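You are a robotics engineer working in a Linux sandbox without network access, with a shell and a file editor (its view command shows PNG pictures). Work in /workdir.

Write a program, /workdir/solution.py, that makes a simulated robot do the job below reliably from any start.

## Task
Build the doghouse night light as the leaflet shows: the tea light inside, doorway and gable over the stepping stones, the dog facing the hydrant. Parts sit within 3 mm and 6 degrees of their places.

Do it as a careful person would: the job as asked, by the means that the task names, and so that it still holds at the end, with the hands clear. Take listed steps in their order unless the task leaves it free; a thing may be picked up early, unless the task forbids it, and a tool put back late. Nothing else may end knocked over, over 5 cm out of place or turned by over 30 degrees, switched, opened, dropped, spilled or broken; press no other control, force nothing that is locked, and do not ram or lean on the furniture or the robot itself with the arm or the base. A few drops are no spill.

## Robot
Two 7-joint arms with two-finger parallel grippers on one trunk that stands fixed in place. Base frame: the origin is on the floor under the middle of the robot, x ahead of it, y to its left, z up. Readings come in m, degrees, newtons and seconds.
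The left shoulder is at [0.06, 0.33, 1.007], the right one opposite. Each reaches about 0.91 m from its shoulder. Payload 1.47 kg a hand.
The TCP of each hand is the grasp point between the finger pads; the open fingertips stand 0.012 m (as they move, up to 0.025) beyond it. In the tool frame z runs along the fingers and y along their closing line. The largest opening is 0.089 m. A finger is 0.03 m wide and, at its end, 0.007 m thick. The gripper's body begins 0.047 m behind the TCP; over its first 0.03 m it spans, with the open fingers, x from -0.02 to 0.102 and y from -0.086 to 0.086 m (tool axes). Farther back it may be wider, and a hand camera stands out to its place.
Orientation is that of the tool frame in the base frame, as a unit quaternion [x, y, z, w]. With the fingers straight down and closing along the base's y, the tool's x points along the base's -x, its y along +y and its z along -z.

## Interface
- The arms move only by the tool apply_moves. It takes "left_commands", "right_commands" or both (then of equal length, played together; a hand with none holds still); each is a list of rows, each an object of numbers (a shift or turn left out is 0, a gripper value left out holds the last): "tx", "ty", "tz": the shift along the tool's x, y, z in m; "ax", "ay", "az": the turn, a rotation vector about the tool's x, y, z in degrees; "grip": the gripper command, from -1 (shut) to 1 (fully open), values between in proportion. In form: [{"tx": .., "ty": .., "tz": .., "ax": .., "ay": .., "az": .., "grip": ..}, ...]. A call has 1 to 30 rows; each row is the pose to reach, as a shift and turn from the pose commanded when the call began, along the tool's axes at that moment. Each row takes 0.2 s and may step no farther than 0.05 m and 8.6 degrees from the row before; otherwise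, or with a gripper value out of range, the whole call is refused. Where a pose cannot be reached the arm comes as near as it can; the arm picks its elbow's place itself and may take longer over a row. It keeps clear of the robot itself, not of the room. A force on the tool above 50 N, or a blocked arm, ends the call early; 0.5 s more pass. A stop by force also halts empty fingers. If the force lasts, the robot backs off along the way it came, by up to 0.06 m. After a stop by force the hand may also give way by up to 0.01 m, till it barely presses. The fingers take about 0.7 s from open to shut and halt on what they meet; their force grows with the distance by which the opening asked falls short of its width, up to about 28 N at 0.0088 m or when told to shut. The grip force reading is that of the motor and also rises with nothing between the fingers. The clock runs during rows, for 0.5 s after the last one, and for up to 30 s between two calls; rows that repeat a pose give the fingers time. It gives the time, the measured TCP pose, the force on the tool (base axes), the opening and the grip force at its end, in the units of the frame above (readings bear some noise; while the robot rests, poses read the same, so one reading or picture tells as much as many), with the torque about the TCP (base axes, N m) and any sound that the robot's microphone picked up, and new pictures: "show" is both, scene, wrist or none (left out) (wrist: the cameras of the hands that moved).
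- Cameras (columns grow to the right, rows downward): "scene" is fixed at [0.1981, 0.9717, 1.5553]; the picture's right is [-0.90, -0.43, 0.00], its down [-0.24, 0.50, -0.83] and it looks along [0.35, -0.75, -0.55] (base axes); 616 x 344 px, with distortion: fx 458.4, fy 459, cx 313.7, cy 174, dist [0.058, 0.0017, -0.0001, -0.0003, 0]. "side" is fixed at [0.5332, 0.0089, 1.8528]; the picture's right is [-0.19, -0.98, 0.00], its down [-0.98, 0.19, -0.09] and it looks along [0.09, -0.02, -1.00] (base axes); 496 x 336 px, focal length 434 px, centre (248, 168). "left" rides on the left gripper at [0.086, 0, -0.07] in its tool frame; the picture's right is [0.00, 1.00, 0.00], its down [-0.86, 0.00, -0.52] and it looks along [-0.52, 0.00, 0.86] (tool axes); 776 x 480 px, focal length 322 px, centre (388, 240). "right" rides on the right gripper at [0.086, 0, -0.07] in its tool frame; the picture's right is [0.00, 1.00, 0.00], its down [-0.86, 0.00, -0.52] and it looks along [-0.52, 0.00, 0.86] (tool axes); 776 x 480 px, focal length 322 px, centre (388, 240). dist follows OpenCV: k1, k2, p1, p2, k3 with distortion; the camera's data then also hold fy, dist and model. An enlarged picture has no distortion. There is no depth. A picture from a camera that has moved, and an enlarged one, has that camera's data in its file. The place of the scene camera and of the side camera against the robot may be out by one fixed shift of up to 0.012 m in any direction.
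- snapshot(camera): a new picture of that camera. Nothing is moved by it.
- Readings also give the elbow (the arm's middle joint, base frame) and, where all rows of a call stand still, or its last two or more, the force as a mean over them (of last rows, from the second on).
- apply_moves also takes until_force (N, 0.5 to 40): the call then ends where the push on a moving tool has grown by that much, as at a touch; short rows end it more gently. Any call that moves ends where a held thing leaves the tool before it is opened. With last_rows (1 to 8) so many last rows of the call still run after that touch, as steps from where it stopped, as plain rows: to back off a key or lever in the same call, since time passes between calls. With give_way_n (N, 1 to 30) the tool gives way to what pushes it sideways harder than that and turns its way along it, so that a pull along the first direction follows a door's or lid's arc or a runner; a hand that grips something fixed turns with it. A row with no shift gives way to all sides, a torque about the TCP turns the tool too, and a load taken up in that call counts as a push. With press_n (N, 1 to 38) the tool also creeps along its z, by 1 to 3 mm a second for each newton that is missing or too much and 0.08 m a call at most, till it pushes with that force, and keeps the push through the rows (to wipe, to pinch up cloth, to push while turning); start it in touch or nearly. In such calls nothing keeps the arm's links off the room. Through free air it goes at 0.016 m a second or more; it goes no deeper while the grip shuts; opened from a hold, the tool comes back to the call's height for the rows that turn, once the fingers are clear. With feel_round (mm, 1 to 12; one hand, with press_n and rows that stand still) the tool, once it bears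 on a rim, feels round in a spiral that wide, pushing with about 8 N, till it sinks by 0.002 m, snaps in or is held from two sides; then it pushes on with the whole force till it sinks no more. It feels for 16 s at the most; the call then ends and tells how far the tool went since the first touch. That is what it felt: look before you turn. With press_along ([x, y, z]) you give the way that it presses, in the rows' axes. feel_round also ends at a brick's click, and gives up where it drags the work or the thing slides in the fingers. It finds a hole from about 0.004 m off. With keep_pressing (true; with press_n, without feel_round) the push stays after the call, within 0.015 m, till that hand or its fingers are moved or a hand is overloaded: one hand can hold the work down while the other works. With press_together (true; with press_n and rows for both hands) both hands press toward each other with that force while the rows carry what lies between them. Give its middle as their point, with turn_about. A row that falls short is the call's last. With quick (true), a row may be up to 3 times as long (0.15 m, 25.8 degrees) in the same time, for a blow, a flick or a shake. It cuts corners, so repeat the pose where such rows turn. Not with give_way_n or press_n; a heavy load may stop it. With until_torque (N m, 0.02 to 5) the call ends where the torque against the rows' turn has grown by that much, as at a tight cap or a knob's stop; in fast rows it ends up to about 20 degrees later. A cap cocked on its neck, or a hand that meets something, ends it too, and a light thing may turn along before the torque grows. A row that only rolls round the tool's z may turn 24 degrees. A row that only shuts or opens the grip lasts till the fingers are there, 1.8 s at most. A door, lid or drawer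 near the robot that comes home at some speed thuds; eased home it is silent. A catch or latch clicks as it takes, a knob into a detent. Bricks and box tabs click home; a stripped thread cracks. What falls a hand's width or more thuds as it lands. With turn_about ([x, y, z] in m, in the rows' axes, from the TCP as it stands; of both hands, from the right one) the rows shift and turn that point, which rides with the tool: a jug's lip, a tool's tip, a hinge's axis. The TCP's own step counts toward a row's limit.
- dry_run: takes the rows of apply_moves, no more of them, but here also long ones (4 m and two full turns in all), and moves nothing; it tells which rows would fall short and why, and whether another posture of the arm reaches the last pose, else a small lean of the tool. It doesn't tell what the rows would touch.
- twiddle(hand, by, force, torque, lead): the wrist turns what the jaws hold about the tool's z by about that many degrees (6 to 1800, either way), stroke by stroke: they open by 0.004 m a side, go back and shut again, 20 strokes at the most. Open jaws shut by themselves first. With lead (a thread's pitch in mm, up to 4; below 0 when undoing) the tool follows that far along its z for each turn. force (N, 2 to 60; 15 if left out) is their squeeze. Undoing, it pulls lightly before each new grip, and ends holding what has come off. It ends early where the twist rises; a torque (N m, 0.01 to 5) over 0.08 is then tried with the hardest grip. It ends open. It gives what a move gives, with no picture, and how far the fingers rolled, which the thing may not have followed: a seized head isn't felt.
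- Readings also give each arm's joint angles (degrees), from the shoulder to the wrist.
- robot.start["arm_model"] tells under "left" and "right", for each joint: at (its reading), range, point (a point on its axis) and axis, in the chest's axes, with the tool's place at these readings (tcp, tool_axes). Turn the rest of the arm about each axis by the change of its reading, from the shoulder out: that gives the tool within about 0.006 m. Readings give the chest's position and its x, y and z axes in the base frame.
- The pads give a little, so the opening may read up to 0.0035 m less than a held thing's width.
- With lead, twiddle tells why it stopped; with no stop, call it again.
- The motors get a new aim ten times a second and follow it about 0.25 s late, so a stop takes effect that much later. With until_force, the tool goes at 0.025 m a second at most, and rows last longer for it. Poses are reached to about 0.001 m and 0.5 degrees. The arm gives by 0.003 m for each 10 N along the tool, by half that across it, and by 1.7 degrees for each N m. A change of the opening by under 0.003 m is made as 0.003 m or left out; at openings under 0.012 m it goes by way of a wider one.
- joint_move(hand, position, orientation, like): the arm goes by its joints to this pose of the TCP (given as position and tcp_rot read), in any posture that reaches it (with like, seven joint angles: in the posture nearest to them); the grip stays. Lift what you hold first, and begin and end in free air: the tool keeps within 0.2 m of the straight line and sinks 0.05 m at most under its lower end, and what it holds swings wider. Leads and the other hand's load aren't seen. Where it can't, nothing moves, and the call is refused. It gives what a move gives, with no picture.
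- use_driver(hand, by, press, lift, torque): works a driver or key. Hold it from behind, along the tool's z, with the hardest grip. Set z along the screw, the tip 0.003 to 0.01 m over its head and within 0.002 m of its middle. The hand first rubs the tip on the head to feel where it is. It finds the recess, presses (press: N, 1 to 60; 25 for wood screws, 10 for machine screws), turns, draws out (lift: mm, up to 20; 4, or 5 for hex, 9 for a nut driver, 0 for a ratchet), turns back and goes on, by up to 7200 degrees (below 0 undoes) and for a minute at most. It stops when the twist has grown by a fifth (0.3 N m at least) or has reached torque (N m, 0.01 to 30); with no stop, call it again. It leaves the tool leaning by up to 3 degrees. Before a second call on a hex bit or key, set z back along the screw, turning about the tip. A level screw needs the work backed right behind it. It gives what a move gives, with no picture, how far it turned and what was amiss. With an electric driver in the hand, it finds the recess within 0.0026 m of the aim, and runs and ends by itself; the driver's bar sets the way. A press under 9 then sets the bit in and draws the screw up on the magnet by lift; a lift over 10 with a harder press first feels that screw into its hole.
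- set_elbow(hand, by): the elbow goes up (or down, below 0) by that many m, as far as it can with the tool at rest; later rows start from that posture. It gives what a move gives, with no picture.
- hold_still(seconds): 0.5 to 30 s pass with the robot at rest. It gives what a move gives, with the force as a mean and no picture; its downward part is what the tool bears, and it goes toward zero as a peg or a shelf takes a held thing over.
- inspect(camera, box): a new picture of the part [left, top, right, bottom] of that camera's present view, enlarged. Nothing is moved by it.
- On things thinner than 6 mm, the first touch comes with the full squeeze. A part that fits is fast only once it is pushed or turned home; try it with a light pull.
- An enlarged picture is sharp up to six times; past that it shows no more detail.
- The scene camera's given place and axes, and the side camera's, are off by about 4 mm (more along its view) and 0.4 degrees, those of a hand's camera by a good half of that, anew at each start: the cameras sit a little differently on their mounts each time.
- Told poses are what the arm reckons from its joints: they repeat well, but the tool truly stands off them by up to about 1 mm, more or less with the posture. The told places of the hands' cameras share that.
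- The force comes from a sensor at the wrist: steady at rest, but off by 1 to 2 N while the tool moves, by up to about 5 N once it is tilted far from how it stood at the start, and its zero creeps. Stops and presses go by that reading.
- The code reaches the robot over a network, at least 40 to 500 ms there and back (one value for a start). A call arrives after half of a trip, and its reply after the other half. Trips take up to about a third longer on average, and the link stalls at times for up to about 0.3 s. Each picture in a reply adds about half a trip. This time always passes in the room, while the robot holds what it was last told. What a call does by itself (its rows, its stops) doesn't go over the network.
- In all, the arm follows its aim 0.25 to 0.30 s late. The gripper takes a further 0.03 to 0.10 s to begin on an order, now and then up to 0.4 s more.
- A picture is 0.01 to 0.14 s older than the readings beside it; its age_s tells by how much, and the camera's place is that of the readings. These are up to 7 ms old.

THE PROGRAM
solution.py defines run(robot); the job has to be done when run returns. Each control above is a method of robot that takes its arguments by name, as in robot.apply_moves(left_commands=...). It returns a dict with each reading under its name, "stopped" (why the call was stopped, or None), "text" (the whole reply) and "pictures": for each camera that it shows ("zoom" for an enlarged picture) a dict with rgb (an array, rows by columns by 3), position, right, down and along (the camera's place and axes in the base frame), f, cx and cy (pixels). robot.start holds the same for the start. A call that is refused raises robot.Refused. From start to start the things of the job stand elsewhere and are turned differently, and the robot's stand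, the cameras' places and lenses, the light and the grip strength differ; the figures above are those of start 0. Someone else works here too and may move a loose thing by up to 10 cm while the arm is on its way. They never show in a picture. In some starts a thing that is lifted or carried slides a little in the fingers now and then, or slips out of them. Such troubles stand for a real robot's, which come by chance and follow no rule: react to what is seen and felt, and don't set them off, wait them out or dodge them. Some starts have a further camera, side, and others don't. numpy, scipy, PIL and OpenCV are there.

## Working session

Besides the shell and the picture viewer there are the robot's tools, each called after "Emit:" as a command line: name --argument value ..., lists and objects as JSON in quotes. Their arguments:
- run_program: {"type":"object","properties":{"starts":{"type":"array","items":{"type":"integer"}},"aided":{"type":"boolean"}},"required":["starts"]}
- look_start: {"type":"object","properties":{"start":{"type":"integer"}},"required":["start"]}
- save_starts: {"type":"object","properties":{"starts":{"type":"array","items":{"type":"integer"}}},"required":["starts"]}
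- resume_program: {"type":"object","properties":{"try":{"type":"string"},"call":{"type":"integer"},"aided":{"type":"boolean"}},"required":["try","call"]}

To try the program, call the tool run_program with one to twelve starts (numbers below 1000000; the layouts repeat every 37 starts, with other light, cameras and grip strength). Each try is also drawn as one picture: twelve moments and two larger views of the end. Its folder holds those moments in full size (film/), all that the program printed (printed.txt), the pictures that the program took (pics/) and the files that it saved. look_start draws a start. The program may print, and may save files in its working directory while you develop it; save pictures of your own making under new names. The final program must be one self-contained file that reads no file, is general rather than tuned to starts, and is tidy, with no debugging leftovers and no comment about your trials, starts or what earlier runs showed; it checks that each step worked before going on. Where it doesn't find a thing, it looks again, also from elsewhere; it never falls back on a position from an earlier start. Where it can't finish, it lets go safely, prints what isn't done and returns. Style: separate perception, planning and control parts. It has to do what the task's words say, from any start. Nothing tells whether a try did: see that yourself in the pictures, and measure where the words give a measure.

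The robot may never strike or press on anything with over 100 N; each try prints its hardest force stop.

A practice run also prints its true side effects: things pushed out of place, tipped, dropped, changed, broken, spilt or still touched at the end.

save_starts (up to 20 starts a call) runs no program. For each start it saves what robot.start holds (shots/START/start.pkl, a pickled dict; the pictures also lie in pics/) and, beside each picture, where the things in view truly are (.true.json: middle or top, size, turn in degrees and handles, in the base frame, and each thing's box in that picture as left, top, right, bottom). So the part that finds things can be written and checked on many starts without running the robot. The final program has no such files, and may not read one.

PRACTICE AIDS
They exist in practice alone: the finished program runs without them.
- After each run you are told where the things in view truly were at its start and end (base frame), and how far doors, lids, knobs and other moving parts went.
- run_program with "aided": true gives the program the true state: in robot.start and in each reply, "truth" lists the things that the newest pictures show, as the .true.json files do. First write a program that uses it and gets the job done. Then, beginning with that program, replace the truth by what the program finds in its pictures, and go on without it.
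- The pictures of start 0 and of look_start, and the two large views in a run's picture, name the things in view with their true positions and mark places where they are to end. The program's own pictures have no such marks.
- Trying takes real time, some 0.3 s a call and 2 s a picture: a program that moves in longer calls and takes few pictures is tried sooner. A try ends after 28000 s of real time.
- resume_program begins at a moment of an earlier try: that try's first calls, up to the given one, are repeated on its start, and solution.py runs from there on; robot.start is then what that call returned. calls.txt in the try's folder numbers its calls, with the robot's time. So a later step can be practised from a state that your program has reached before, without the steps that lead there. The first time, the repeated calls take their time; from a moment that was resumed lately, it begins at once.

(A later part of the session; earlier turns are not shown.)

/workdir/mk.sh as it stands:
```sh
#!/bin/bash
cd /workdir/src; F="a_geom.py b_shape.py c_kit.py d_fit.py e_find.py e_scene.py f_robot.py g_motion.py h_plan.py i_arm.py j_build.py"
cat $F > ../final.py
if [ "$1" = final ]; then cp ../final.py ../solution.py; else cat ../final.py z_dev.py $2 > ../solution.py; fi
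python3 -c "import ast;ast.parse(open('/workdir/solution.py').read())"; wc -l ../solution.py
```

```bash
cd /workdir && cat src/i_arm.py src/f_robot.py
```

```text
# ======================================================================
# Control: one arm with its gripper and its camera
# ======================================================================

PICTURE_SIZE = np.array([776, 480])
ROW_KEYS = ("tx", "ty", "tz", "ax", "ay", "az")


class Trouble(Exception):
    """A step did not work out; the job may still go on in another way."""


class Arm:
    """told is the tool's pose as the joints tell it; T is that pose set right by the last picture."""

    def __init__(self, robot, side):
        self.robot, self.side = robot, side
        chest = pose(robot.start["chest position"], np.array(robot.start["chest axes"]).T)
        self.chain = Chain(robot.start["arm_model"][side], chest)
        self.focal = robot.start["pictures"][side]["f"]
        outward = np.sign(self.chain.shoulder[1])
        self.home = (pose(self.chain.shoulder) @ turn(Z, 20 * outward) @ shift(0.39, 0, 0.03)
                     @ turn(X, 180) @ turn(Y, 15))
        self.home_q = self.chain.solve([self.home])[0][0]
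        self.mount, self.cast, self.offset = np.zeros(6), 0.0, np.eye(4)
        self.partner = self.load = self.grasp = self.width = None
        self.note(robot.start)

    @property
    def T(self):
        return self.offset @ self.told

    @property
    def camera(self):
        return nudge(self.T @ CAMERA_IN_TOOL, self.mount)

    def note(self, reply):
        if f"{self.side}_position" in reply:
            self.told = pose(reply[f"{self.side}_position"],
                             Rotation.from_quat(reply[f"{self.side}_tcp_rot"]).as_matrix())
            self.q = np.radians(reply[f"{self.side}_joint angles"])
            self.opening = reply[f"{self.side}_grip_width"]
        if self.load:
            self.load.T = self.T @ self.grasp
        return reply

    def trust(self, view):
        """Takes over the error that a fit has found in the pose of this arm's camera."""
        self.offset = view.T @ inverse(view.told)

    def command(self, rows, **options):
        """Plays rows; tells why they were stopped, if they were."""
        return self.note(self.robot.apply_moves(**{f"{self.side}_commands": rows}, **options))["stopped"]

    def follow(self, poses, **options):
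        """Moves the tool through poses, one to a row, in as few calls as the limits allow."""
        poses, reached = list(poses), self.T
        while poses:
            rows, last, start = [], np.zeros(6), reached
            while poses and len(rows) < 30:
                twist = twist_between(start, poses[0])
                if rows and np.linalg.norm(twist[3:] - last[3:]) > np.radians(8.5):
                    break
                rows.append(dict(zip(ROW_KEYS, map(float, np.r_[twist[:3], np.degrees(twist[3:])]))))
                last, reached = twist, poses.pop(0)
            stopped = self.command(rows, **options)
            if stopped:
                return stopped
            if gap(self.T, reached)[0] > 0.015:
                return "the arm fell short"
        return None

    def line(self, goal, step=4 * MM, **options):
        """Moves the tool straight to a pose, at most `step` metres a row, and lets it come to rest."""
        twist = twist_between(self.T, goal)
        distance, angle = gap(self.T, goal)
        n = int(max(distance / step, angle / 2)) + 1
        return self.follow([nudge(self.T, twist * (k + 1) / n) for k in range(n)] + [goal], **options)

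    def sweep(self, postures, goal):
        """Moves the tool along a planned path, starting and ending gently."""
        self.offset = np.eye(4)
        tools = np.concatenate([[self.T], self.chain.forward(postures[:-1])[0], [goal]])
        steps = np.array([twist_between(a, b) for a, b in zip(tools, tools[1:])])
        rows = np.maximum(np.linalg.norm(steps[:, :3], axis=1) / 0.04,
                          np.linalg.norm(steps[:, 3:], axis=1) / np.radians(7.5)) + 1e-6
        passed = np.r_[0, np.cumsum(rows)]
        count = np.arange(int(passed[-1]) + 6)
        speeds = np.minimum(1, 0.15 * np.minimum(count + 1, count[::-1] + 0.7) ** 1.2)
        poses = []
        for progress in np.cumsum(speeds) / speeds.sum() * passed[-1]:
            i = min(np.searchsorted(passed, progress, "right") - 1, len(steps) - 1)
            poses.append(nudge(tools[i], steps[i] * (progress - passed[i]) / rows[i]))
        return self.follow(poses + [goal, goal])

    def unfold(self):
        """Goes home by its joints, which puts the elbow up; tells whether it could."""
        self.offset = np.eye(4)
        try:
            self.note(self.robot.joint_move(
                hand=self.side, position=self.home[:3, 3].tolist(), like=np.degrees(self.home_q).tolist(),
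                orientation=Rotation.from_matrix(self.home[:3, :3]).as_quat().tolist()))
        except self.robot.Refused:
            return False
        return True

    def raise_elbow(self):
        """Puts the elbow back up where it has sagged; the tool stays at rest."""
        usual, met = self.chain.solve([self.told])
        wanted, present = self.chain.forward(np.array([usual[0], self.q]))[1][:, 3, 2]
        if met[0] and wanted - present > 0.03:
            with contextlib.suppress(self.robot.Refused):
                self.note(self.robot.set_elbow(hand=self.side, by=float(wanted - present + 0.01)))

    @property
    def is_home(self):
        return gap(self.T, self.home)[0] < 0.02

    @property
    def is_twisted(self):
        """Whether the shoulder or the wrist has turned over."""
        q = np.degrees(self.q)
        return abs(q[2]) > 90 or abs(q[4]) > 140 or q[5] < 0

    def room_for(self, postures):
        """How near these postures come to the other arm, as that stands now."""
        return arms_apart(self, postures, self.partner.q[None]).min()

    def open_to(self, opening):
        self.command([{"grip": float(np.clip(2 * opening / 0.0888 - 1, -1, 1))}])

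    def holds(self, width, skew=0.0):
        """Whether the shut jaws stand as they do on a thing of this width, that is tilted by some degrees in them."""
        return max(width - 4.5 * MM, 0.5 * width) < self.opening < width + 3 * MM + PADS * np.radians(skew)

    def close_up(self, points, screens=()):
        """An enlarged view that holds these points."""
        local = carry(inverse(self.camera), np.asarray(points))
        pixels = PICTURE_SIZE / 2 + self.focal * local[:, :2] / np.maximum(local[:, 2:], 0.02)
        pixels = np.clip(pixels, 0, PICTURE_SIZE)
        half = PICTURE_SIZE / 2 * np.clip(np.max((np.ptp(pixels, axis=0) + 8) / PICTURE_SIZE), 1 / 6, 1)
        middle = np.clip((pixels.min(0) + pixels.max(0)) / 2, half, PICTURE_SIZE - half)
        box = [int(v) for v in np.r_[middle - half, middle + half]]
        picture = self.note(self.robot.inspect(camera=self.side, box=box))["pictures"]["zoom"]
        axes = np.column_stack([picture[key] for key in ("right", "down", "along")])
        told = pose(picture["position"], Rotation.from_matrix(axes).as_matrix())
        fingers = Body(hand_shape(self.opening, as_screen=True), self.told)
        return View(picture, nudge(told, self.mount), self.side, [fingers, *screens], self.cast)


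# ======================================================================
# Control: the two arms in the room
# ======================================================================

class Crew:
    """Moves the arms through free air, clear of the things on the table and of each other."""

    def __init__(self, robot):
        self.arms = left, right = Arm(robot, "left"), Arm(robot, "right")
        left.partner, right.partner = right, left
        self.scene = None
        table = Shape([(box((330, 1300), 900, (700, 850)), "table"), (box((780, 1300), 500, (700, 1020)), "white")],
                      spacing=50.0)
        self.unseen = [Body(table, np.eye(4))]

    @property
    def obstacles(self):
        return self.scene.obstacles() if self.scene else self.unseen

    def unfold(self):
        for arm in sorted(self.arms, key=lambda arm: abs(arm.T[1, 3])):
            if not arm.unfold():
                self.park(arm)

    def straighten(self, arm):
        """Gets an arm into its usual kind of posture."""
        arm.raise_elbow()
        if arm.is_twisted:
            back = unit((arm.chain.shoulder - arm.T[:3, 3]) * (1, 1, 0))
            arm.line(moved(arm.T, max(arm.home[2, 3] - arm.T[2, 3], 0) * (Z + 0.3 * back)), step=0.02)
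            if arm.T[2, 3] > arm.home[2, 3] - 0.05:
                arm.unfold()

    def travel(self, arm, goal, q, may_ask=True):
        """Brings a tool to a pose, if need be after sending the other arm home. Tells whether a way was found."""
        self.straighten(arm)
        path = plan_path(arm, goal, q, self.obstacles)
        if path is None and not hand_clear(arm, arm.T, self.obstacles, 0.01):
            arm.line(moved(arm.T, 0.04 * Z), until_force=8)
            path = plan_path(arm, goal, q, self.obstacles)
        if path is None and may_ask and self.make_way(arm):
            path = plan_path(arm, goal, q, self.obstacles)
        stopped = path is not None and arm.sweep(path, goal)
        if stopped:
            arm.line(moved(arm.T, 0.03 * Z), until_force=10)
            raise Trouble(f"the {arm.side} arm was stopped on its way: {stopped}")
        return path is not None

    def park(self, arm):
        return not arm.is_home and self.travel(arm, arm.home, arm.home_q, may_ask=False)

    def make_way(self, arm):
        """Sends the other arm home; where this one shuts it in, this one goes home first. Tells whether it went."""
        other = arm.partner
        return not (other.load or other.is_home) and (self.park(other) or (self.park(arm) and self.park(other)))

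    def make_room(self, arm, postures):
        if arm.room_for(postures) < 0.035:
            self.make_way(arm)

    def bring(self, arm, goal, q, postures):
        """Brings a tool to a pose, with room made for the postures that follow."""
        self.make_room(arm, postures)
        if not (arm.room_for(postures) > 0.01 and self.travel(arm, goal, q)):
            raise Trouble(f"the {arm.side} arm finds no way")

    def spread(self, arm, opening):
        """Sets the opening of an empty hand, after backing off till there is room for that."""
        if abs(arm.opening - opening) > 2 * MM:
            for back in (0.0, 0.02, 0.04, 0.06):
                if not collides(Body(hand_shape(opening), arm.T @ shift(z=-back)), self.obstacles, 3 * MM):
                    break
            if back:
                arm.line(arm.T @ shift(z=-back), step=0.01)
            arm.open_to(opening)

    def aim(self, outlook, arms, busy=None, through=()):
        """Brings the camera of one of the arms to a good place and gives that arm, or None.

        busy: postures that the other arm is about to take; it then stays where it is.
        """
        occluders = [body for body in self.obstacles if body not in through]
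        if busy is not None:
            worker = arms[0].partner
            occluders.append(Body(hand_shape(worker.opening), worker.T))
        options, blocked = outlook.viewpoints(arms, occluders), []
        if busy is not None and options:
            apart = arms_apart(arms[0], np.array([q for _, _, q in options]), np.vstack([busy, worker.q]))
            options = list(itertools.compress(options, apart > 0.035))
        for arm, tool, q in options[:600]:
            if q is arm.q:
                return arm
            if any(other is arm and travel_cost(q, near) < 1.2 for other, near in blocked):
                continue
            obstacles = self.obstacles
            if links_clear(arm, q[None], obstacles)[0] and hand_clear(arm, tool, obstacles, 0.02, SAFE_HEIGHT):
                if self.travel(arm, tool, q, may_ask=busy is None):
                    return arm
                blocked.append((arm, q))
                if len(blocked) > 10:
                    break
        return None

    def pictures(self, points, distance, elevations, arms=None, window=None, through=(), earlier=()):
        """Views of points, one from each of several sets of elevations, each from a new side."""
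        views = []
        for steepness in elevations:
            outlook = Outlook(points, distance, steepness, [*earlier, *(view.eye for view in views)])
            arm = self.aim(outlook, arms or self.arms, through=through)
            if arm:
                views.append(arm.close_up(points if window is None else window))
        return views


# ======================================================================
# The robot's own shape and kinematics
# ======================================================================

MAX_OPENING = 88.5 * MM
CAMERA_IN_TOOL = pose((0.086, 0, -0.07)) @ turn(Y, -31.18) @ turn(Z, 90)


def fingertip(opening):
    """How far the fingertips stand beyond the TCP: they swing on links 55 mm long."""
    return np.sqrt((55 * MM) ** 2 - (opening / 2 - 8 * MM) ** 2) - 29.5 * MM


def finger_pieces(opening_mm, swell=0.0):
    w, tip = opening_mm / 2, fingertip(opening_mm * MM) / MM
    pivot = tip - 45.5
    knee = [np.interp(w, (2, 11, 22, 44.4), v) for v in ((56, 64, 73, 87), (-39, -43, -49, -67))]
    face = [(s * (x + swell), z + swell) for s in (1, -1) for x, z in ((13, tip), (15, tip - 2), (15, tip - 43))]
    link = [(w + 19, pivot + 2), (w + 36, pivot - 11), knee, (50, -85), (w + 10, pivot - 8)]
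    finger = [slab(face, (w - swell / 3, w + 7.5 + swell)),
              box(9 + swell, (w + 7, w + 14 + swell), (tip - 43, tip - 7 + swell)),
              np.vstack([box(15 + swell, (w + 1.5, w + 19 + swell), (pivot - 6, pivot + 7 + swell)),
                         box(14, (12, 27), (-76, -75))]),
              np.array([(x, y, z) for y, z in link for x in (-8 - swell, 8 + swell)])]
    return [(piece * (1, s, 1), "mat") for s in (1, -1) for piece in finger]


@functools.lru_cache(maxsize=None)
def _hand_shape(opening_mm, as_screen):
    if as_screen:
        return Shape(finger_pieces(opening_mm, swell=1.5), spacing=20.0)
    casing = [np.vstack([box(24, 50, (-48, -46)), box(38, 50, (-150, -120))]),
              box((-60, -30), 18, (-119, -77)), box(40, (-54, 40), (-182, -150)),
              lathe((45, -290), (42, -182), corners=8),
              carry(turn(Y, -31.18), box(14, 14, (-27, 1))) + (86, 0, -70),
              np.vstack([box((36, 38), 6, (-126, -112)), box((84, 90), 6, (-92, -84))])]
    return Shape(finger_pieces(opening_mm) + [(piece, "mat") for piece in casing], spacing=5.0)


def hand_shape(opening, as_screen=False):
    """The gripper at an opening; as a screen, only its fingers, a little too large."""
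    return _hand_shape(int(round(np.clip(opening, 0, MAX_OPENING) / MM)), as_screen)


class Chain:
    """Kinematics of one arm, for many postures at a time."""

    def __init__(self, model, chest):
        self.rest = np.radians(model["at"])
        self.limits = np.radians(model["range"])
        self.points = carry(chest, np.array(model["point"]))
        self.axes = unit(np.array(model["axis"]) @ chest[:3, :3].T)
        axes = Rotation.from_matrix(np.array(model["tool_axes"]).T).as_matrix()
        self.tool = chest @ pose(model["tcp"], axes)
        self.shoulder = self.points[0]

    def forward(self, q):
        """Tool poses, and a point on each joint's axis and that axis."""
        n = len(q)
        R, t = np.tile(np.eye(3), (n, 1, 1)), np.zeros((n, 3))
        points, axes = np.empty((n, 7, 3)), np.empty((n, 7, 3))
        for j in range(7):
            points[:, j], axes[:, j] = R @ self.points[j] + t, R @ self.axes[j]
            K = np.cross(np.eye(3), self.axes[j])
            a = (q[:, j] - self.rest[j])[:, None, None]
            R = R @ (np.eye(3) + np.sin(a) * K + (1 - np.cos(a)) * (K @ K))
            t = points[:, j] - R @ self.points[j]
        T = np.tile(np.eye(4), (n, 1, 1))
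        T[:, :3, :3], T[:, :3, 3] = R @ self.tool[:3, :3], R @ self.tool[:3, 3] + t
        return T, points, axes

    def reach_left(self, targets):
        """By how much tool poses lie within the reach of the stretched arm, at the most."""
        return 0.725 - np.linalg.norm(targets[:, :3, 3] - 0.247 * targets[:, :3, 2] - self.shoulder, axis=1)

    def solve(self, targets, near=None):
        """Postures for an array of tool poses, elbow up or near a given one, and which are met."""
        targets = np.asarray(targets)
        q = self._guess(targets) if near is None else np.tile(near, (len(targets), 1))
        met = np.zeros(len(q), bool)
        busy = np.flatnonzero(self.reach_left(targets) > 0)
        for _ in range(30):
            if not len(busy):
                break
            step, error = self._descend(q[busy], targets[busy], relax=near is None)
            q[busy] += step
            q[:, :6] = np.clip(q[:, :6], self.limits[:6, 0] + 0.1, self.limits[:6, 1] - 0.1)
            q[:, 3] = np.maximum(q[:, 3], np.radians(30))
            met[busy] = error < 0.7 * MM
            busy = busy[(error > 0.05 * MM) | (np.abs(step).max(1) > 0.01)]
        if near is None:
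            q[:, 6] = (q[:, 6] + np.pi) % (2 * np.pi) - np.pi
        return q, met & (np.abs(q[:, 6]) < self.limits[6, 1] - (0.2 if near is None else 0.03))

    def spheres(self, q):
        """Centres (for each posture) and radii of spheres that cover the arm and the hand."""
        T, points, axes = self.forward(q)
        elbow, wrist, flange = points[:, 3], points[:, 4], points[:, 6]
        forearm = axes[:, 4] * np.sum((elbow - wrist) * axes[:, 4], 1, keepdims=True)
        cover = [(points[:, 0] + k * (elbow - points[:, 0]), 0.075) for k in (0, 0.33, 0.67, 1)]
        cover += [(wrist + k * forearm, 0.06) for k in (0.8, 0.6, 0.4, 0.2)]
        cover += [(wrist, 0.075), (flange - 0.09 * T[:, :3, 2], 0.06), (flange - 0.03 * T[:, :3, 2], 0.06)]
        cover += [(T[:, :3, 3] + T[:, :3, :3] @ p, r) for p, r in (
            ((0, 0, -0.11), 0.065), ((0, 0.04, -0.055), 0.05), ((0, -0.04, -0.055), 0.05),
            ((0, 0.03, 0), 0.035), ((0, -0.03, 0), 0.035), ((0.088, 0, -0.082), 0.028))]
        return np.stack([c for c, _ in cover], 1), np.array([r for _, r in cover])

    def _guess(self, targets):
        reach = targets[:, :3, 3] - 0.2 * targets[:, :3, 2] - self.shoulder
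        q = np.tile(np.radians([0.0, 15, 0, 105, 0, 60, 0]), (len(targets), 1))
        q[:, 0] = np.arctan2(reach[:, 1], reach[:, 0]) * np.sign(self.axes[0, 2])
        T, _, axes = self.forward(q)
        swing = np.cross(T[:, :3, 2], targets[:, :3, 2])
        swing = unit(swing) * np.arccos(np.clip(np.sum(T[:, :3, 2] * targets[:, :3, 2], 1), -1, 1))[:, None]
        wanted = Rotation.from_rotvec(-swing).apply(targets[:, :3, 0].copy())
        q[:, 6] = np.arctan2(np.sum(np.cross(T[:, :3, 0], wanted) * axes[:, 6], 1),
                             np.sum(T[:, :3, 0] * wanted, 1))
        return q

    def _descend(self, q, targets, relax):
        T, points, axes = self.forward(q)
        spin = rotvec(targets[:, :3, :3] @ T[:, :3, :3].transpose(0, 2, 1))
        error = np.hstack([targets[:, :3, 3] - T[:, :3, 3], 0.3 * spin])
        J = np.concatenate([np.cross(axes, T[:, None, :3, 3] - points), 0.3 * axes], 2)
        drift = np.zeros_like(q)
        if relax:
            drift[:, 2] = -0.5 * q[:, 2]
        rest = error - np.einsum("nj,njk->nk", drift, J)
        gram = J.transpose(0, 2, 1) @ J + 1e-4 * np.eye(6)
        step = drift + (J @ np.linalg.solve(gram, rest[..., None]))[..., 0]
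        step *= np.minimum(1, 0.4 / np.maximum(np.abs(step).max(1, keepdims=True), 1e-9))
        return step, np.linalg.norm(error, axis=1)
```

```bash
cd /workdir && python3 - <<'E'
p='src/a_geom.py'
s=open(p).read()
doc='''"""Builds the doghouse night light with a two-armed robot.

Perception fits models of the kit's parts to the pictures of the hand cameras. Planning chooses a part, a hand, a grip
and a free way for the next open seat. Control takes the part, measures how it sits in the hand, lowers it by touch and
checks that it is seated.
"""
'''
if not s.startswith('"""'):
    open(p,'w').write(doc+s)
E
./mk.sh final && cmp final.py solution.py && python3 tmp/lint.py; head -12 solution.py; grep -n "open(\|pickle\|truth\|np.load\|imread\|imwrite" solution.py; md5sum solution.py; ls runs | tail -3; df -h /workdir | tail -1
```

```text
2731 ../solution.py
undefined set()
"""Builds the doghouse night light with a two-armed robot.

Perception fits models of the kit's parts to the pictures of the hand cameras. Planning chooses a part, a hand, a grip
and a free way for the next open seat. Control takes the part, measures how it sits in the hand, lowers it by touch and
checks that it is seated.
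"""
import collections
import contextlib
import functools
import itertools
from dataclasses import dataclass, field

64bd9a35cbfe36b880b02c4e8a74eecc  solution.py
019_start45
019_start47
019_start57
/dev/vda        252G  5.7G   76G   7% /
```

Emit:
run_program --starts '[111,116,117,120,122,123,124,125]'

```text
start 111: the program ran to its end; ended at 1126 s after 414 calls; force stops 0; side effects: none; picture: runs/020_start111/film.png
truly, at the start (base frame, m): house post middle [0.745, -0.19, 0.794], turned -90.0 degrees; house post middle [0.745, -0.24, 0.794], turned -90.0 degrees; house post middle [0.745, -0.29, 0.794], turned -90.0 degrees; house post middle [0.745, -0.34, 0.794], turned -90.0 degrees; fence post middle [0.809, -0.265, 0.765], turned 64.0 degrees; fence post middle [0.689, -0.184, 0.776], turned -137.0 degrees; window wall middle [0.74, 0.155, 0.785], turned -90.0 degrees; window wall middle [0.74, 0.25, 0.785], turned -90.0 degrees; window wall middle [0.74, 0.345, 0.785], turned -90.0 degrees; doorway wall middle [0.655, 0.155, 0.785], turned -90.0 degrees; picket fence middle [0.655, 0.25, 0.77], turned -90.0 degrees; picket fence middle [0.655, 0.345, 0.77], turned -90.0 degrees; picket fence middle [0.565, 0.155, 0.77], turned -90.0 degrees; wooden dog middle [0.698, 0.264, 0.775], turned 110.0 degrees; bone sign middle [0.565, 0.345, 0.772], turned -90.0 degrees; doghouse roof middle [0.527, -0.257, 0.781], turned -155.0 degrees
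truly, at the end (base frame, m): house post middle [0.686, 0.045, 0.797], turned -90.0 degrees; house post middle [0.611, 0.045, 0.797], turned -90.0 degrees; house post middle [0.685, -0.03, 0.797], turned -90.0 degrees; house post middle [0.611, -0.03, 0.797], turned -90.0 degrees; fence post middle [0.61, -0.105, 0.782], turned 91.0 degrees; fence post middle [0.686, -0.105, 0.782], turned -90.0 degrees; window wall middle [0.686, 0.008, 0.803], turned -90.0 degrees; window wall middle [0.649, 0.045, 0.803], turned 0.0 degrees; window wall middle [0.648, -0.03, 0.803], turned -180.0 degrees; doorway wall middle [0.611, 0.008, 0.803], turned -90.0 degrees; picket fence middle [0.611, -0.068, 0.788], turned -90.0 degrees; picket fence middle [0.648, -0.105, 0.788], turned 180.0 degrees; picket fence middle [0.685, -0.068, 0.788], turned -90.0 degrees; wooden dog middle [0.576, -0.058, 0.784], turned -90.0 degrees; bone sign middle [0.648, 0.008, 0.894], turned -90.0 degrees; doghouse roof middle [0.648, 0.008, 0.86], turned -90.0 degrees
The doghouse is built.

start 116: the program ran to its end; ended at 1141 s after 454 calls; force stops 0; side effects: none; picture: runs/020_start116/film.png
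truly, at the start (base frame, m): house post middle [0.695, -0.24, 0.794], turned -90.0 degrees; house post middle [0.695, -0.29, 0.794], turned -90.0 degrees; house post middle [0.695, -0.34, 0.794], turned -90.0 degrees; house post middle [0.695, -0.39, 0.794], turned -90.0 degrees; fence post middle [0.79, -0.322, 0.765], turned -57.0 degrees; fence post middle [0.542, -0.392, 0.776], turned 124.0 degrees; window wall middle [0.69, 0.105, 0.785], turned -90.0 degrees; window wall middle [0.69, 0.2, 0.785], turned -90.0 degrees; window wall middle [0.69, 0.295, 0.785], turned -90.0 degrees; doorway wall middle [0.605, 0.105, 0.785], turned -90.0 degrees; picket fence middle [0.605, 0.2, 0.77], turned -90.0 degrees; picket fence middle [0.605, 0.295, 0.77], turned -90.0 degrees; picket fence middle [0.515, 0.105, 0.77], turned -90.0 degrees; wooden dog middle [0.439, -0.09, 0.775], turned -42.0 degrees; bone sign middle [0.515, 0.295, 0.772], turned -90.0 degrees; doghouse roof middle [0.466, -0.303, 0.781], turned 97.0 degrees
truly, at the end (base frame, m): house post middle [0.635, -0.005, 0.797], turned -90.0 degrees; house post middle [0.56, -0.005, 0.797], turned -90.0 degrees; house post middle [0.636, -0.08, 0.797], turned -89.0 degrees; house post middle [0.56, -0.08, 0.797], turned -91.0 degrees; fence post middle [0.56, -0.155, 0.782], turned -90.0 degrees; fence post middle [0.636, -0.155, 0.782], turned -1.0 degrees; window wall middle [0.635, -0.043, 0.803], turned -90.0 degrees; window wall middle [0.598, -0.006, 0.803], turned 180.0 degrees; window wall middle [0.598, -0.081, 0.803], turned -180.0 degrees; doorway wall middle [0.56, -0.043, 0.803], turned -90.0 degrees; picket fence middle [0.56, -0.118, 0.788], turned 90.0 degrees; picket fence middle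 [0.598, -0.155, 0.788], turned -179.0 degrees; picket fence middle [0.636, -0.117, 0.788], turned -90.0 degrees; wooden dog middle [0.525, -0.108, 0.784], turned -90.0 degrees; bone sign middle [0.599, -0.043, 0.894], turned -90.0 degrees; doghouse roof middle [0.599, -0.043, 0.86], turned 90.0 degrees
Setback: the right arm was stopped on its way: stopped in row 13 (right hand): the held thing left the tool; the commanded pose is now the measured one
The doghouse is built.

start 117: the program ran to its end; ended at 1160 s after 430 calls; force stops 0; side effects: none; picture: runs/020_start117/film.png
truly, at the start (base frame, m): house post middle [0.695, -0.14, 0.794], turned -90.0 degrees; house post middle [0.695, -0.19, 0.794], turned -90.0 degrees; house post middle [0.695, -0.24, 0.794], turned -90.0 degrees; house post middle [0.695, -0.29, 0.794], turned -90.0 degrees; fence post middle [0.529, -0.377, 0.776], turned 34.0 degrees; fence post middle [0.467, -0.291, 0.776], turned -150.0 degrees; window wall middle [0.69, 0.205, 0.785], turned -90.0 degrees; window wall middle [0.69, 0.3, 0.785], turned -90.0 degrees; window wall middle [0.69, 0.395, 0.785], turned -90.0 degrees; doorway wall middle [0.605, 0.205, 0.785], turned -90.0 degrees; picket fence middle [0.605, 0.3, 0.77], turned -90.0 degrees; picket fence middle [0.605, 0.395, 0.77], turned -90.0 degrees; picket fence middle [0.515, 0.205, 0.77], turned -90.0 degrees; wooden dog middle [0.771, 0.438, 0.764], turned -162.0 degrees; bone sign middle [0.515, 0.395, 0.772], turned -90.0 degrees; doghouse roof middle [0.555, -0.185, 0.781], turned -90.0 degrees
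truly, at the end (base frame, m): house post middle [0.635, 0.095, 0.797], turned -90.0 degrees; house post middle [0.56, 0.095, 0.797], turned -90.0 degrees; house post middle [0.635, 0.02, 0.797], turned -90.0 degrees; house post middle [0.56, 0.02, 0.797], turned -90.0 degrees; fence post middle [0.635, -0.055, 0.782], turned 89.0 degrees; fence post middle [0.56, -0.055, 0.782], turned -90.0 degrees; window wall middle [0.635, 0.057, 0.803], turned -89.0 degrees; window wall middle [0.597, 0.095, 0.803], turned 180.0 degrees; window wall middle [0.598, 0.019, 0.803], turned 180.0 degrees; doorway wall middle [0.56, 0.057, 0.803], turned -90.0 degrees; picket fence middle [0.56, -0.017, 0.788], turned -90.0 degrees; picket fence middle [0.597, -0.055, 0.788], turned 180.0 degrees; picket fence middle [0.636, -0.018, 0.788], turned -90.0 degrees; wooden dog middle [0.525, -0.008, 0.784], turned -90.0 degrees; bone sign middle [0.598, 0.057, 0.894], turned -90.0 degrees; doghouse roof middle [0.598, 0.058, 0.86], turned -90.0 degrees
The doghouse is built.

start 120: the program ran to its end; ended at 1119 s after 416 calls; force stops 0; side effects: none; picture: runs/020_start120/film.png
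truly, at the start (base frame, m): house post middle [0.695, -0.09, 0.794], turned -90.0 degrees; house post middle [0.695, -0.14, 0.794], turned -90.0 degrees; house post middle [0.695, -0.19, 0.794], turned -90.0 degrees; house post middle [0.695, -0.24, 0.794], turned -90.0 degrees; fence post middle [0.601, -0.197, 0.776], turned -52.0 degrees; fence post middle [0.547, -0.356, 0.776], turned -92.0 degrees; window wall middle [0.69, 0.255, 0.785], turned -90.0 degrees; window wall middle [0.69, 0.35, 0.785], turned -90.0 degrees; window wall middle [0.69, 0.445, 0.785], turned -90.0 degrees; doorway wall middle [0.605, 0.255, 0.785], turned -90.0 degrees; picket fence middle [0.605, 0.35, 0.77], turned -90.0 degrees; picket fence middle [0.605, 0.445, 0.77], turned -90.0 degrees; picket fence middle [0.515, 0.255, 0.77], turned -90.0 degrees; wooden dog middle [0.607, 0.54, 0.764], turned 128.0 degrees; bone sign middle [0.515, 0.445, 0.772], turned -90.0 degrees; doghouse roof middle [0.51, -0.145, 0.781], turned -105.0 degrees
truly, at the end (base frame, m): house post middle [0.635, 0.145, 0.797], turned -90.0 degrees; house post middle [0.56, 0.145, 0.797], turned -90.0 degrees; house post middle [0.635, 0.07, 0.797], turned -89.0 degrees; house post middle [0.56, 0.07, 0.797], turned -90.0 degrees; fence post middle [0.635, -0.005, 0.782], turned 0.0 degrees; fence post middle [0.56, -0.005, 0.782], turned -90.0 degrees; window wall middle [0.635, 0.107, 0.803], turned -90.0 degrees; window wall middle [0.597, 0.144, 0.803], turned 0.0 degrees; window wall middle [0.598, 0.07, 0.803], turned 180.0 degrees; doorway wall middle [0.56, 0.107, 0.803], turned -90.0 degrees; picket fence middle [0.56, 0.033, 0.788], turned -90.0 degrees; picket fence middle [0.598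, -0.006, 0.788], turned 180.0 degrees; picket fence middle [0.635, 0.032, 0.788], turned -90.0 degrees; wooden dog middle [0.525, 0.042, 0.784], turned -90.0 degrees; bone sign middle [0.597, 0.107, 0.894], turned -90.0 degrees; doghouse roof middle [0.597, 0.107, 0.86], turned -90.0 degrees
The doghouse is built.

start 122: the program ran to its end; ended at 1430 s after 500 calls; force stops 0; side effects: none; picture: runs/020_start122/film.png
truly, at the start (base frame, m): house post middle [0.695, -0.09, 0.794], turned -90.0 degrees; house post middle [0.695, -0.14, 0.794], turned -90.0 degrees; house post middle [0.695, -0.19, 0.794], turned -90.0 degrees; house post middle [0.695, -0.24, 0.794], turned -90.0 degrees; fence post middle [0.558, -0.253, 0.776], turned -75.0 degrees; fence post middle [0.486, -0.36, 0.776], turned 82.0 degrees; window wall middle [0.69, 0.255, 0.785], turned -90.0 degrees; window wall middle [0.69, 0.35, 0.785], turned -90.0 degrees; window wall middle [0.69, 0.445, 0.785], turned -90.0 degrees; doorway wall middle [0.605, 0.255, 0.785], turned -90.0 degrees; picket fence middle [0.605, 0.35, 0.77], turned -90.0 degrees; picket fence middle [0.605, 0.445, 0.77], turned -90.0 degrees; picket fence middle [0.515, 0.255, 0.77], turned -90.0 degrees; wooden dog middle [0.775, 0.334, 0.764], turned 111.0 degrees; bone sign middle [0.515, 0.445, 0.772], turned -90.0 degrees; doghouse roof middle [0.477, -0.151, 0.781], turned -85.0 degrees
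truly, at the end (base frame, m): house post middle [0.632, 0.146, 0.797], turned -90.0 degrees; house post middle [0.557, 0.146, 0.797], turned -90.0 degrees; house post middle [0.633, 0.071, 0.797], turned -90.0 degrees; house post middle [0.557, 0.071, 0.797], turned -90.0 degrees; fence post middle [0.633, -0.004, 0.782], turned -89.0 degrees; fence post middle [0.558, -0.004, 0.782], turned 92.0 degrees; window wall middle [0.633, 0.109, 0.804], turned -89.0 degrees; window wall middle [0.594, 0.146, 0.803], turned 0.0 degrees; window wall middle [0.594, 0.071, 0.803], turned -180.0 degrees; doorway wall middle [0.557, 0.109, 0.804], turned -90.0 degrees; picket fence middle [0.558, 0.033, 0.788], turned -89.0 degrees; picket fence middle [0.596, -0.004, 0.788], turned -180.0 degrees; picket fence middle [0.633, 0.034, 0.788], turned -91.0 degrees; wooden dog middle [0.523, 0.043, 0.784], turned -90.0 degrees; bone sign middle [0.593, 0.108, 0.894], turned -90.0 degrees; doghouse roof middle [0.593, 0.108, 0.86], turned -90.0 degrees
Setback: stopped in row 11 (left hand): the force on the tool changed by as much as was asked; the commanded pose now lies on the row's line, as far along as the tool got
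The doghouse is built.

start 123: the program ran to its end; ended at 1130 s after 454 calls; force stops 0; side effects: none; picture: runs/020_start123/film.png
truly, at the start (base frame, m): house post middle [0.695, -0.24, 0.794], turned -90.0 degrees; house post middle [0.695, -0.29, 0.794], turned -90.0 degrees; house post middle [0.695, -0.34, 0.794], turned -90.0 degrees; house post middle [0.695, -0.39, 0.794], turned -90.0 degrees; fence post middle [0.591, -0.211, 0.776], turned -103.0 degrees; fence post middle [0.547, -0.495, 0.776], turned -101.0 degrees; window wall middle [0.69, 0.105, 0.785], turned -90.0 degrees; window wall middle [0.69, 0.2, 0.785], turned -90.0 degrees; window wall middle [0.69, 0.295, 0.785], turned -90.0 degrees; doorway wall middle [0.605, 0.105, 0.785], turned -90.0 degrees; picket fence middle [0.605, 0.2, 0.77], turned -90.0 degrees; picket fence middle [0.605, 0.295, 0.77], turned -90.0 degrees; picket fence middle [0.515, 0.105, 0.77], turned -90.0 degrees; wooden dog middle [0.759, 0.314, 0.764], turned -133.0 degrees; bone sign middle [0.515, 0.295, 0.772], turned -90.0 degrees; doghouse roof middle [0.607, -0.309, 0.781], turned 103.0 degrees
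truly, at the end (base frame, m): house post middle [0.636, -0.005, 0.797], turned -91.0 degrees; house post middle [0.56, -0.005, 0.797], turned -90.0 degrees; house post middle [0.636, -0.08, 0.797], turned -90.0 degrees; house post middle [0.56, -0.08, 0.797], turned -90.0 degrees; fence post middle [0.635, -0.155, 0.782], turned -90.0 degrees; fence post middle [0.56, -0.155, 0.782], turned -92.0 degrees; window wall middle [0.635, -0.042, 0.803], turned -90.0 degrees; window wall middle [0.598, -0.005, 0.803], turned -180.0 degrees; window wall middle [0.598, -0.08, 0.803], turned 180.0 degrees; doorway wall middle [0.56, -0.042, 0.803], turned -90.0 degrees; picket fence middle [0.56, -0.118, 0.788], turned 91.0 degrees; picket fence middle [0.598, -0.155, 0.788], turned -179.0 degrees; picket fence middle [0.636, -0.117, 0.788], turned -91.0 degrees; wooden dog middle [0.525, -0.107, 0.784], turned -90.0 degrees; bone sign middle [0.597, -0.042, 0.894], turned -89.0 degrees; doghouse roof middle [0.597, -0.042, 0.86], turned 91.0 degrees
Setback: the right arm was stopped on its way: stopped in row 9 (right hand): the held thing left the tool; the commanded pose is now the measured one
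The doghouse is built.

start 124: the program ran to its end; ended at 1155 s after 458 calls; force stops 0; side effects: none; picture: runs/020_start124/film.png
truly, at the start (base frame, m): house post middle [0.695, -0.09, 0.794], turned -90.0 degrees; house post middle [0.695, -0.14, 0.794], turned -90.0 degrees; house post middle [0.695, -0.19, 0.794], turned -90.0 degrees; house post middle [0.695, -0.24, 0.794], turned -90.0 degrees; fence post middle [0.767, -0.375, 0.765], turned -34.0 degrees; fence post middle [0.758, -0.265, 0.765], turned -46.0 degrees; window wall middle [0.69, 0.255, 0.785], turned -90.0 degrees; window wall middle [0.69, 0.35, 0.785], turned -90.0 degrees; window wall middle [0.69, 0.445, 0.785], turned -90.0 degrees; doorway wall middle [0.605, 0.255, 0.785], turned -90.0 degrees; picket fence middle [0.605, 0.35, 0.77], turned -90.0 degrees; picket fence middle [0.605, 0.445, 0.77], turned -90.0 degrees; picket fence middle [0.515, 0.255, 0.77], turned -90.0 degrees; wooden dog middle [0.511, 0.543, 0.764], turned 57.0 degrees; bone sign middle [0.515, 0.445, 0.772], turned -90.0 degrees; doghouse roof middle [0.468, -0.155, 0.781], turned -108.0 degrees
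truly, at the end (base frame, m): house post middle [0.635, 0.145, 0.797], turned -88.0 degrees; house post middle [0.56, 0.145, 0.797], turned -91.0 degrees; house post middle [0.635, 0.07, 0.797], turned -90.0 degrees; house post middle [0.56, 0.07, 0.797], turned -88.0 degrees; fence post middle [0.56, -0.005, 0.782], turned 0.0 degrees; fence post middle [0.635, -0.005, 0.782], turned 2.0 degrees; window wall middle [0.635, 0.107, 0.803], turned -90.0 degrees; window wall middle [0.597, 0.144, 0.803], turned 180.0 degrees; window wall middle [0.598, 0.07, 0.803], turned 180.0 degrees; doorway wall middle [0.559, 0.107, 0.803], turned -90.0 degrees; picket fence middle [0.634, 0.032, 0.788], turned -90.0 degrees; picket fence middle [0.597, -0.006, 0.788], turned 180.0 degrees; picket fence middle [0.56, 0.032, 0.788], turned -90.0 degrees; wooden dog middle [0.525, 0.042, 0.784], turned -90.0 degrees; bone sign middle [0.598, 0.107, 0.894], turned -91.0 degrees; doghouse roof middle [0.598, 0.107, 0.86], turned -90.0 degrees
Setback: stopped in row 8 (left hand): the held thing left the tool; the commanded pose is now the measured one
The doghouse is built.

start 125: the program ran to its end; ended at 1112 s after 447 calls; force stops 0; side effects: none; picture: runs/020_start125/film.png
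truly, at the start (base frame, m): house post middle [0.695, -0.09, 0.794], turned -90.0 degrees; house post middle [0.695, -0.14, 0.794], turned -90.0 degrees; house post middle [0.695, -0.19, 0.794], turned -90.0 degrees; house post middle [0.695, -0.24, 0.794], turned -90.0 degrees; fence post middle [0.695, 0.03, 0.776], turned -30.0 degrees; fence post middle [0.579, -0.145, 0.776], turned 11.0 degrees; window wall middle [0.69, 0.255, 0.785], turned -90.0 degrees; window wall middle [0.69, 0.35, 0.785], turned -90.0 degrees; window wall middle [0.69, 0.445, 0.785], turned -90.0 degrees; doorway wall middle [0.605, 0.255, 0.785], turned -90.0 degrees; picket fence middle [0.605, 0.35, 0.77], turned -90.0 degrees; picket fence middle [0.605, 0.445, 0.77], turned -90.0 degrees; picket fence middle [0.515, 0.255, 0.77], turned -90.0 degrees; wooden dog middle [0.423, 0.396, 0.764], turned 20.0 degrees; bone sign middle [0.515, 0.445, 0.772], turned -90.0 degrees; doghouse roof middle [0.469, -0.202, 0.781], turned -167.0 degrees
truly, at the end (base frame, m): house post middle [0.635, 0.145, 0.797], turned -89.0 degrees; house post middle [0.56, 0.145, 0.797], turned -90.0 degrees; house post middle [0.636, 0.07, 0.797], turned -90.0 degrees; house post middle [0.559, 0.07, 0.797], turned -90.0 degrees; fence post middle [0.635, -0.005, 0.782], turned 0.0 degrees; fence post middle [0.56, -0.005, 0.782], turned 0.0 degrees; window wall middle [0.635, 0.107, 0.804], turned -89.0 degrees; window wall middle [0.597, 0.145, 0.803], turned 0.0 degrees; window wall middle [0.598, 0.07, 0.804], turned 180.0 degrees; doorway wall middle [0.559, 0.108, 0.804], turned -91.0 degrees; picket fence middle [0.635, 0.033, 0.788], turned -91.0 degrees; picket fence middle [0.597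, -0.006, 0.788], turned -180.0 degrees; picket fence middle [0.56, 0.032, 0.788], turned -89.0 degrees; wooden dog middle [0.525, 0.042, 0.784], turned -90.0 degrees; bone sign middle [0.596, 0.107, 0.894], turned -91.0 degrees; doghouse roof middle [0.596, 0.107, 0.86], turned -91.0 degrees
Setback: something is not where it was
The doghouse is built.
```

```bash
cd /workdir && md5sum solution.py final.py && cat tmp/endpics.py && python3 tmp/endpics.py tmp/e1.png runs/020_start{111,116,117,120} && python3 tmp/endpics.py tmp/e2.png runs/020_start{122,123,124,125}; ls runs/020_start111 runs/020_start111/film; ls runs/020_start111/pics | tail
```

```text
64bd9a35cbfe36b880b02c4e8a74eecc  solution.py
64bd9a35cbfe36b880b02c4e8a74eecc  final.py
import sys,glob,cv2,numpy as np
rows=[]
for d in sys.argv[2:]:
    fs=sorted(glob.glob(d+'/pics/*zoom.png'),key=lambda f:int(f.split('/')[-1].split('_')[0]))[-3:]
    ims=[cv2.resize(cv2.imread(f),(620,384),interpolation=cv2.INTER_AREA) for f in fs]
    cv2.putText(ims[0],d.split('/')[-1],(6,24),0,.8,(0,255,255),2); rows.append(np.hstack(ims))
cv2.imwrite(sys.argv[1],np.vstack(rows))
runs/020_start111:
calls.txt
film
film.png
pics
printed.txt
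solution.py

runs/020_start111/film:
00_0s.png
01_29s.png
02_76s.png
03_137s.png
04_185s.png
05_266s.png
06_339s.png
07_485s.png
08_609s.png
09_767s.png
10_1059s.png
11_1126s.png
452_zoom.json
452_zoom.png
453_zoom.json
453_zoom.png
454_zoom.json
454_zoom.png
457_zoom.json
457_zoom.png
459_zoom.json
459_zoom.png
```

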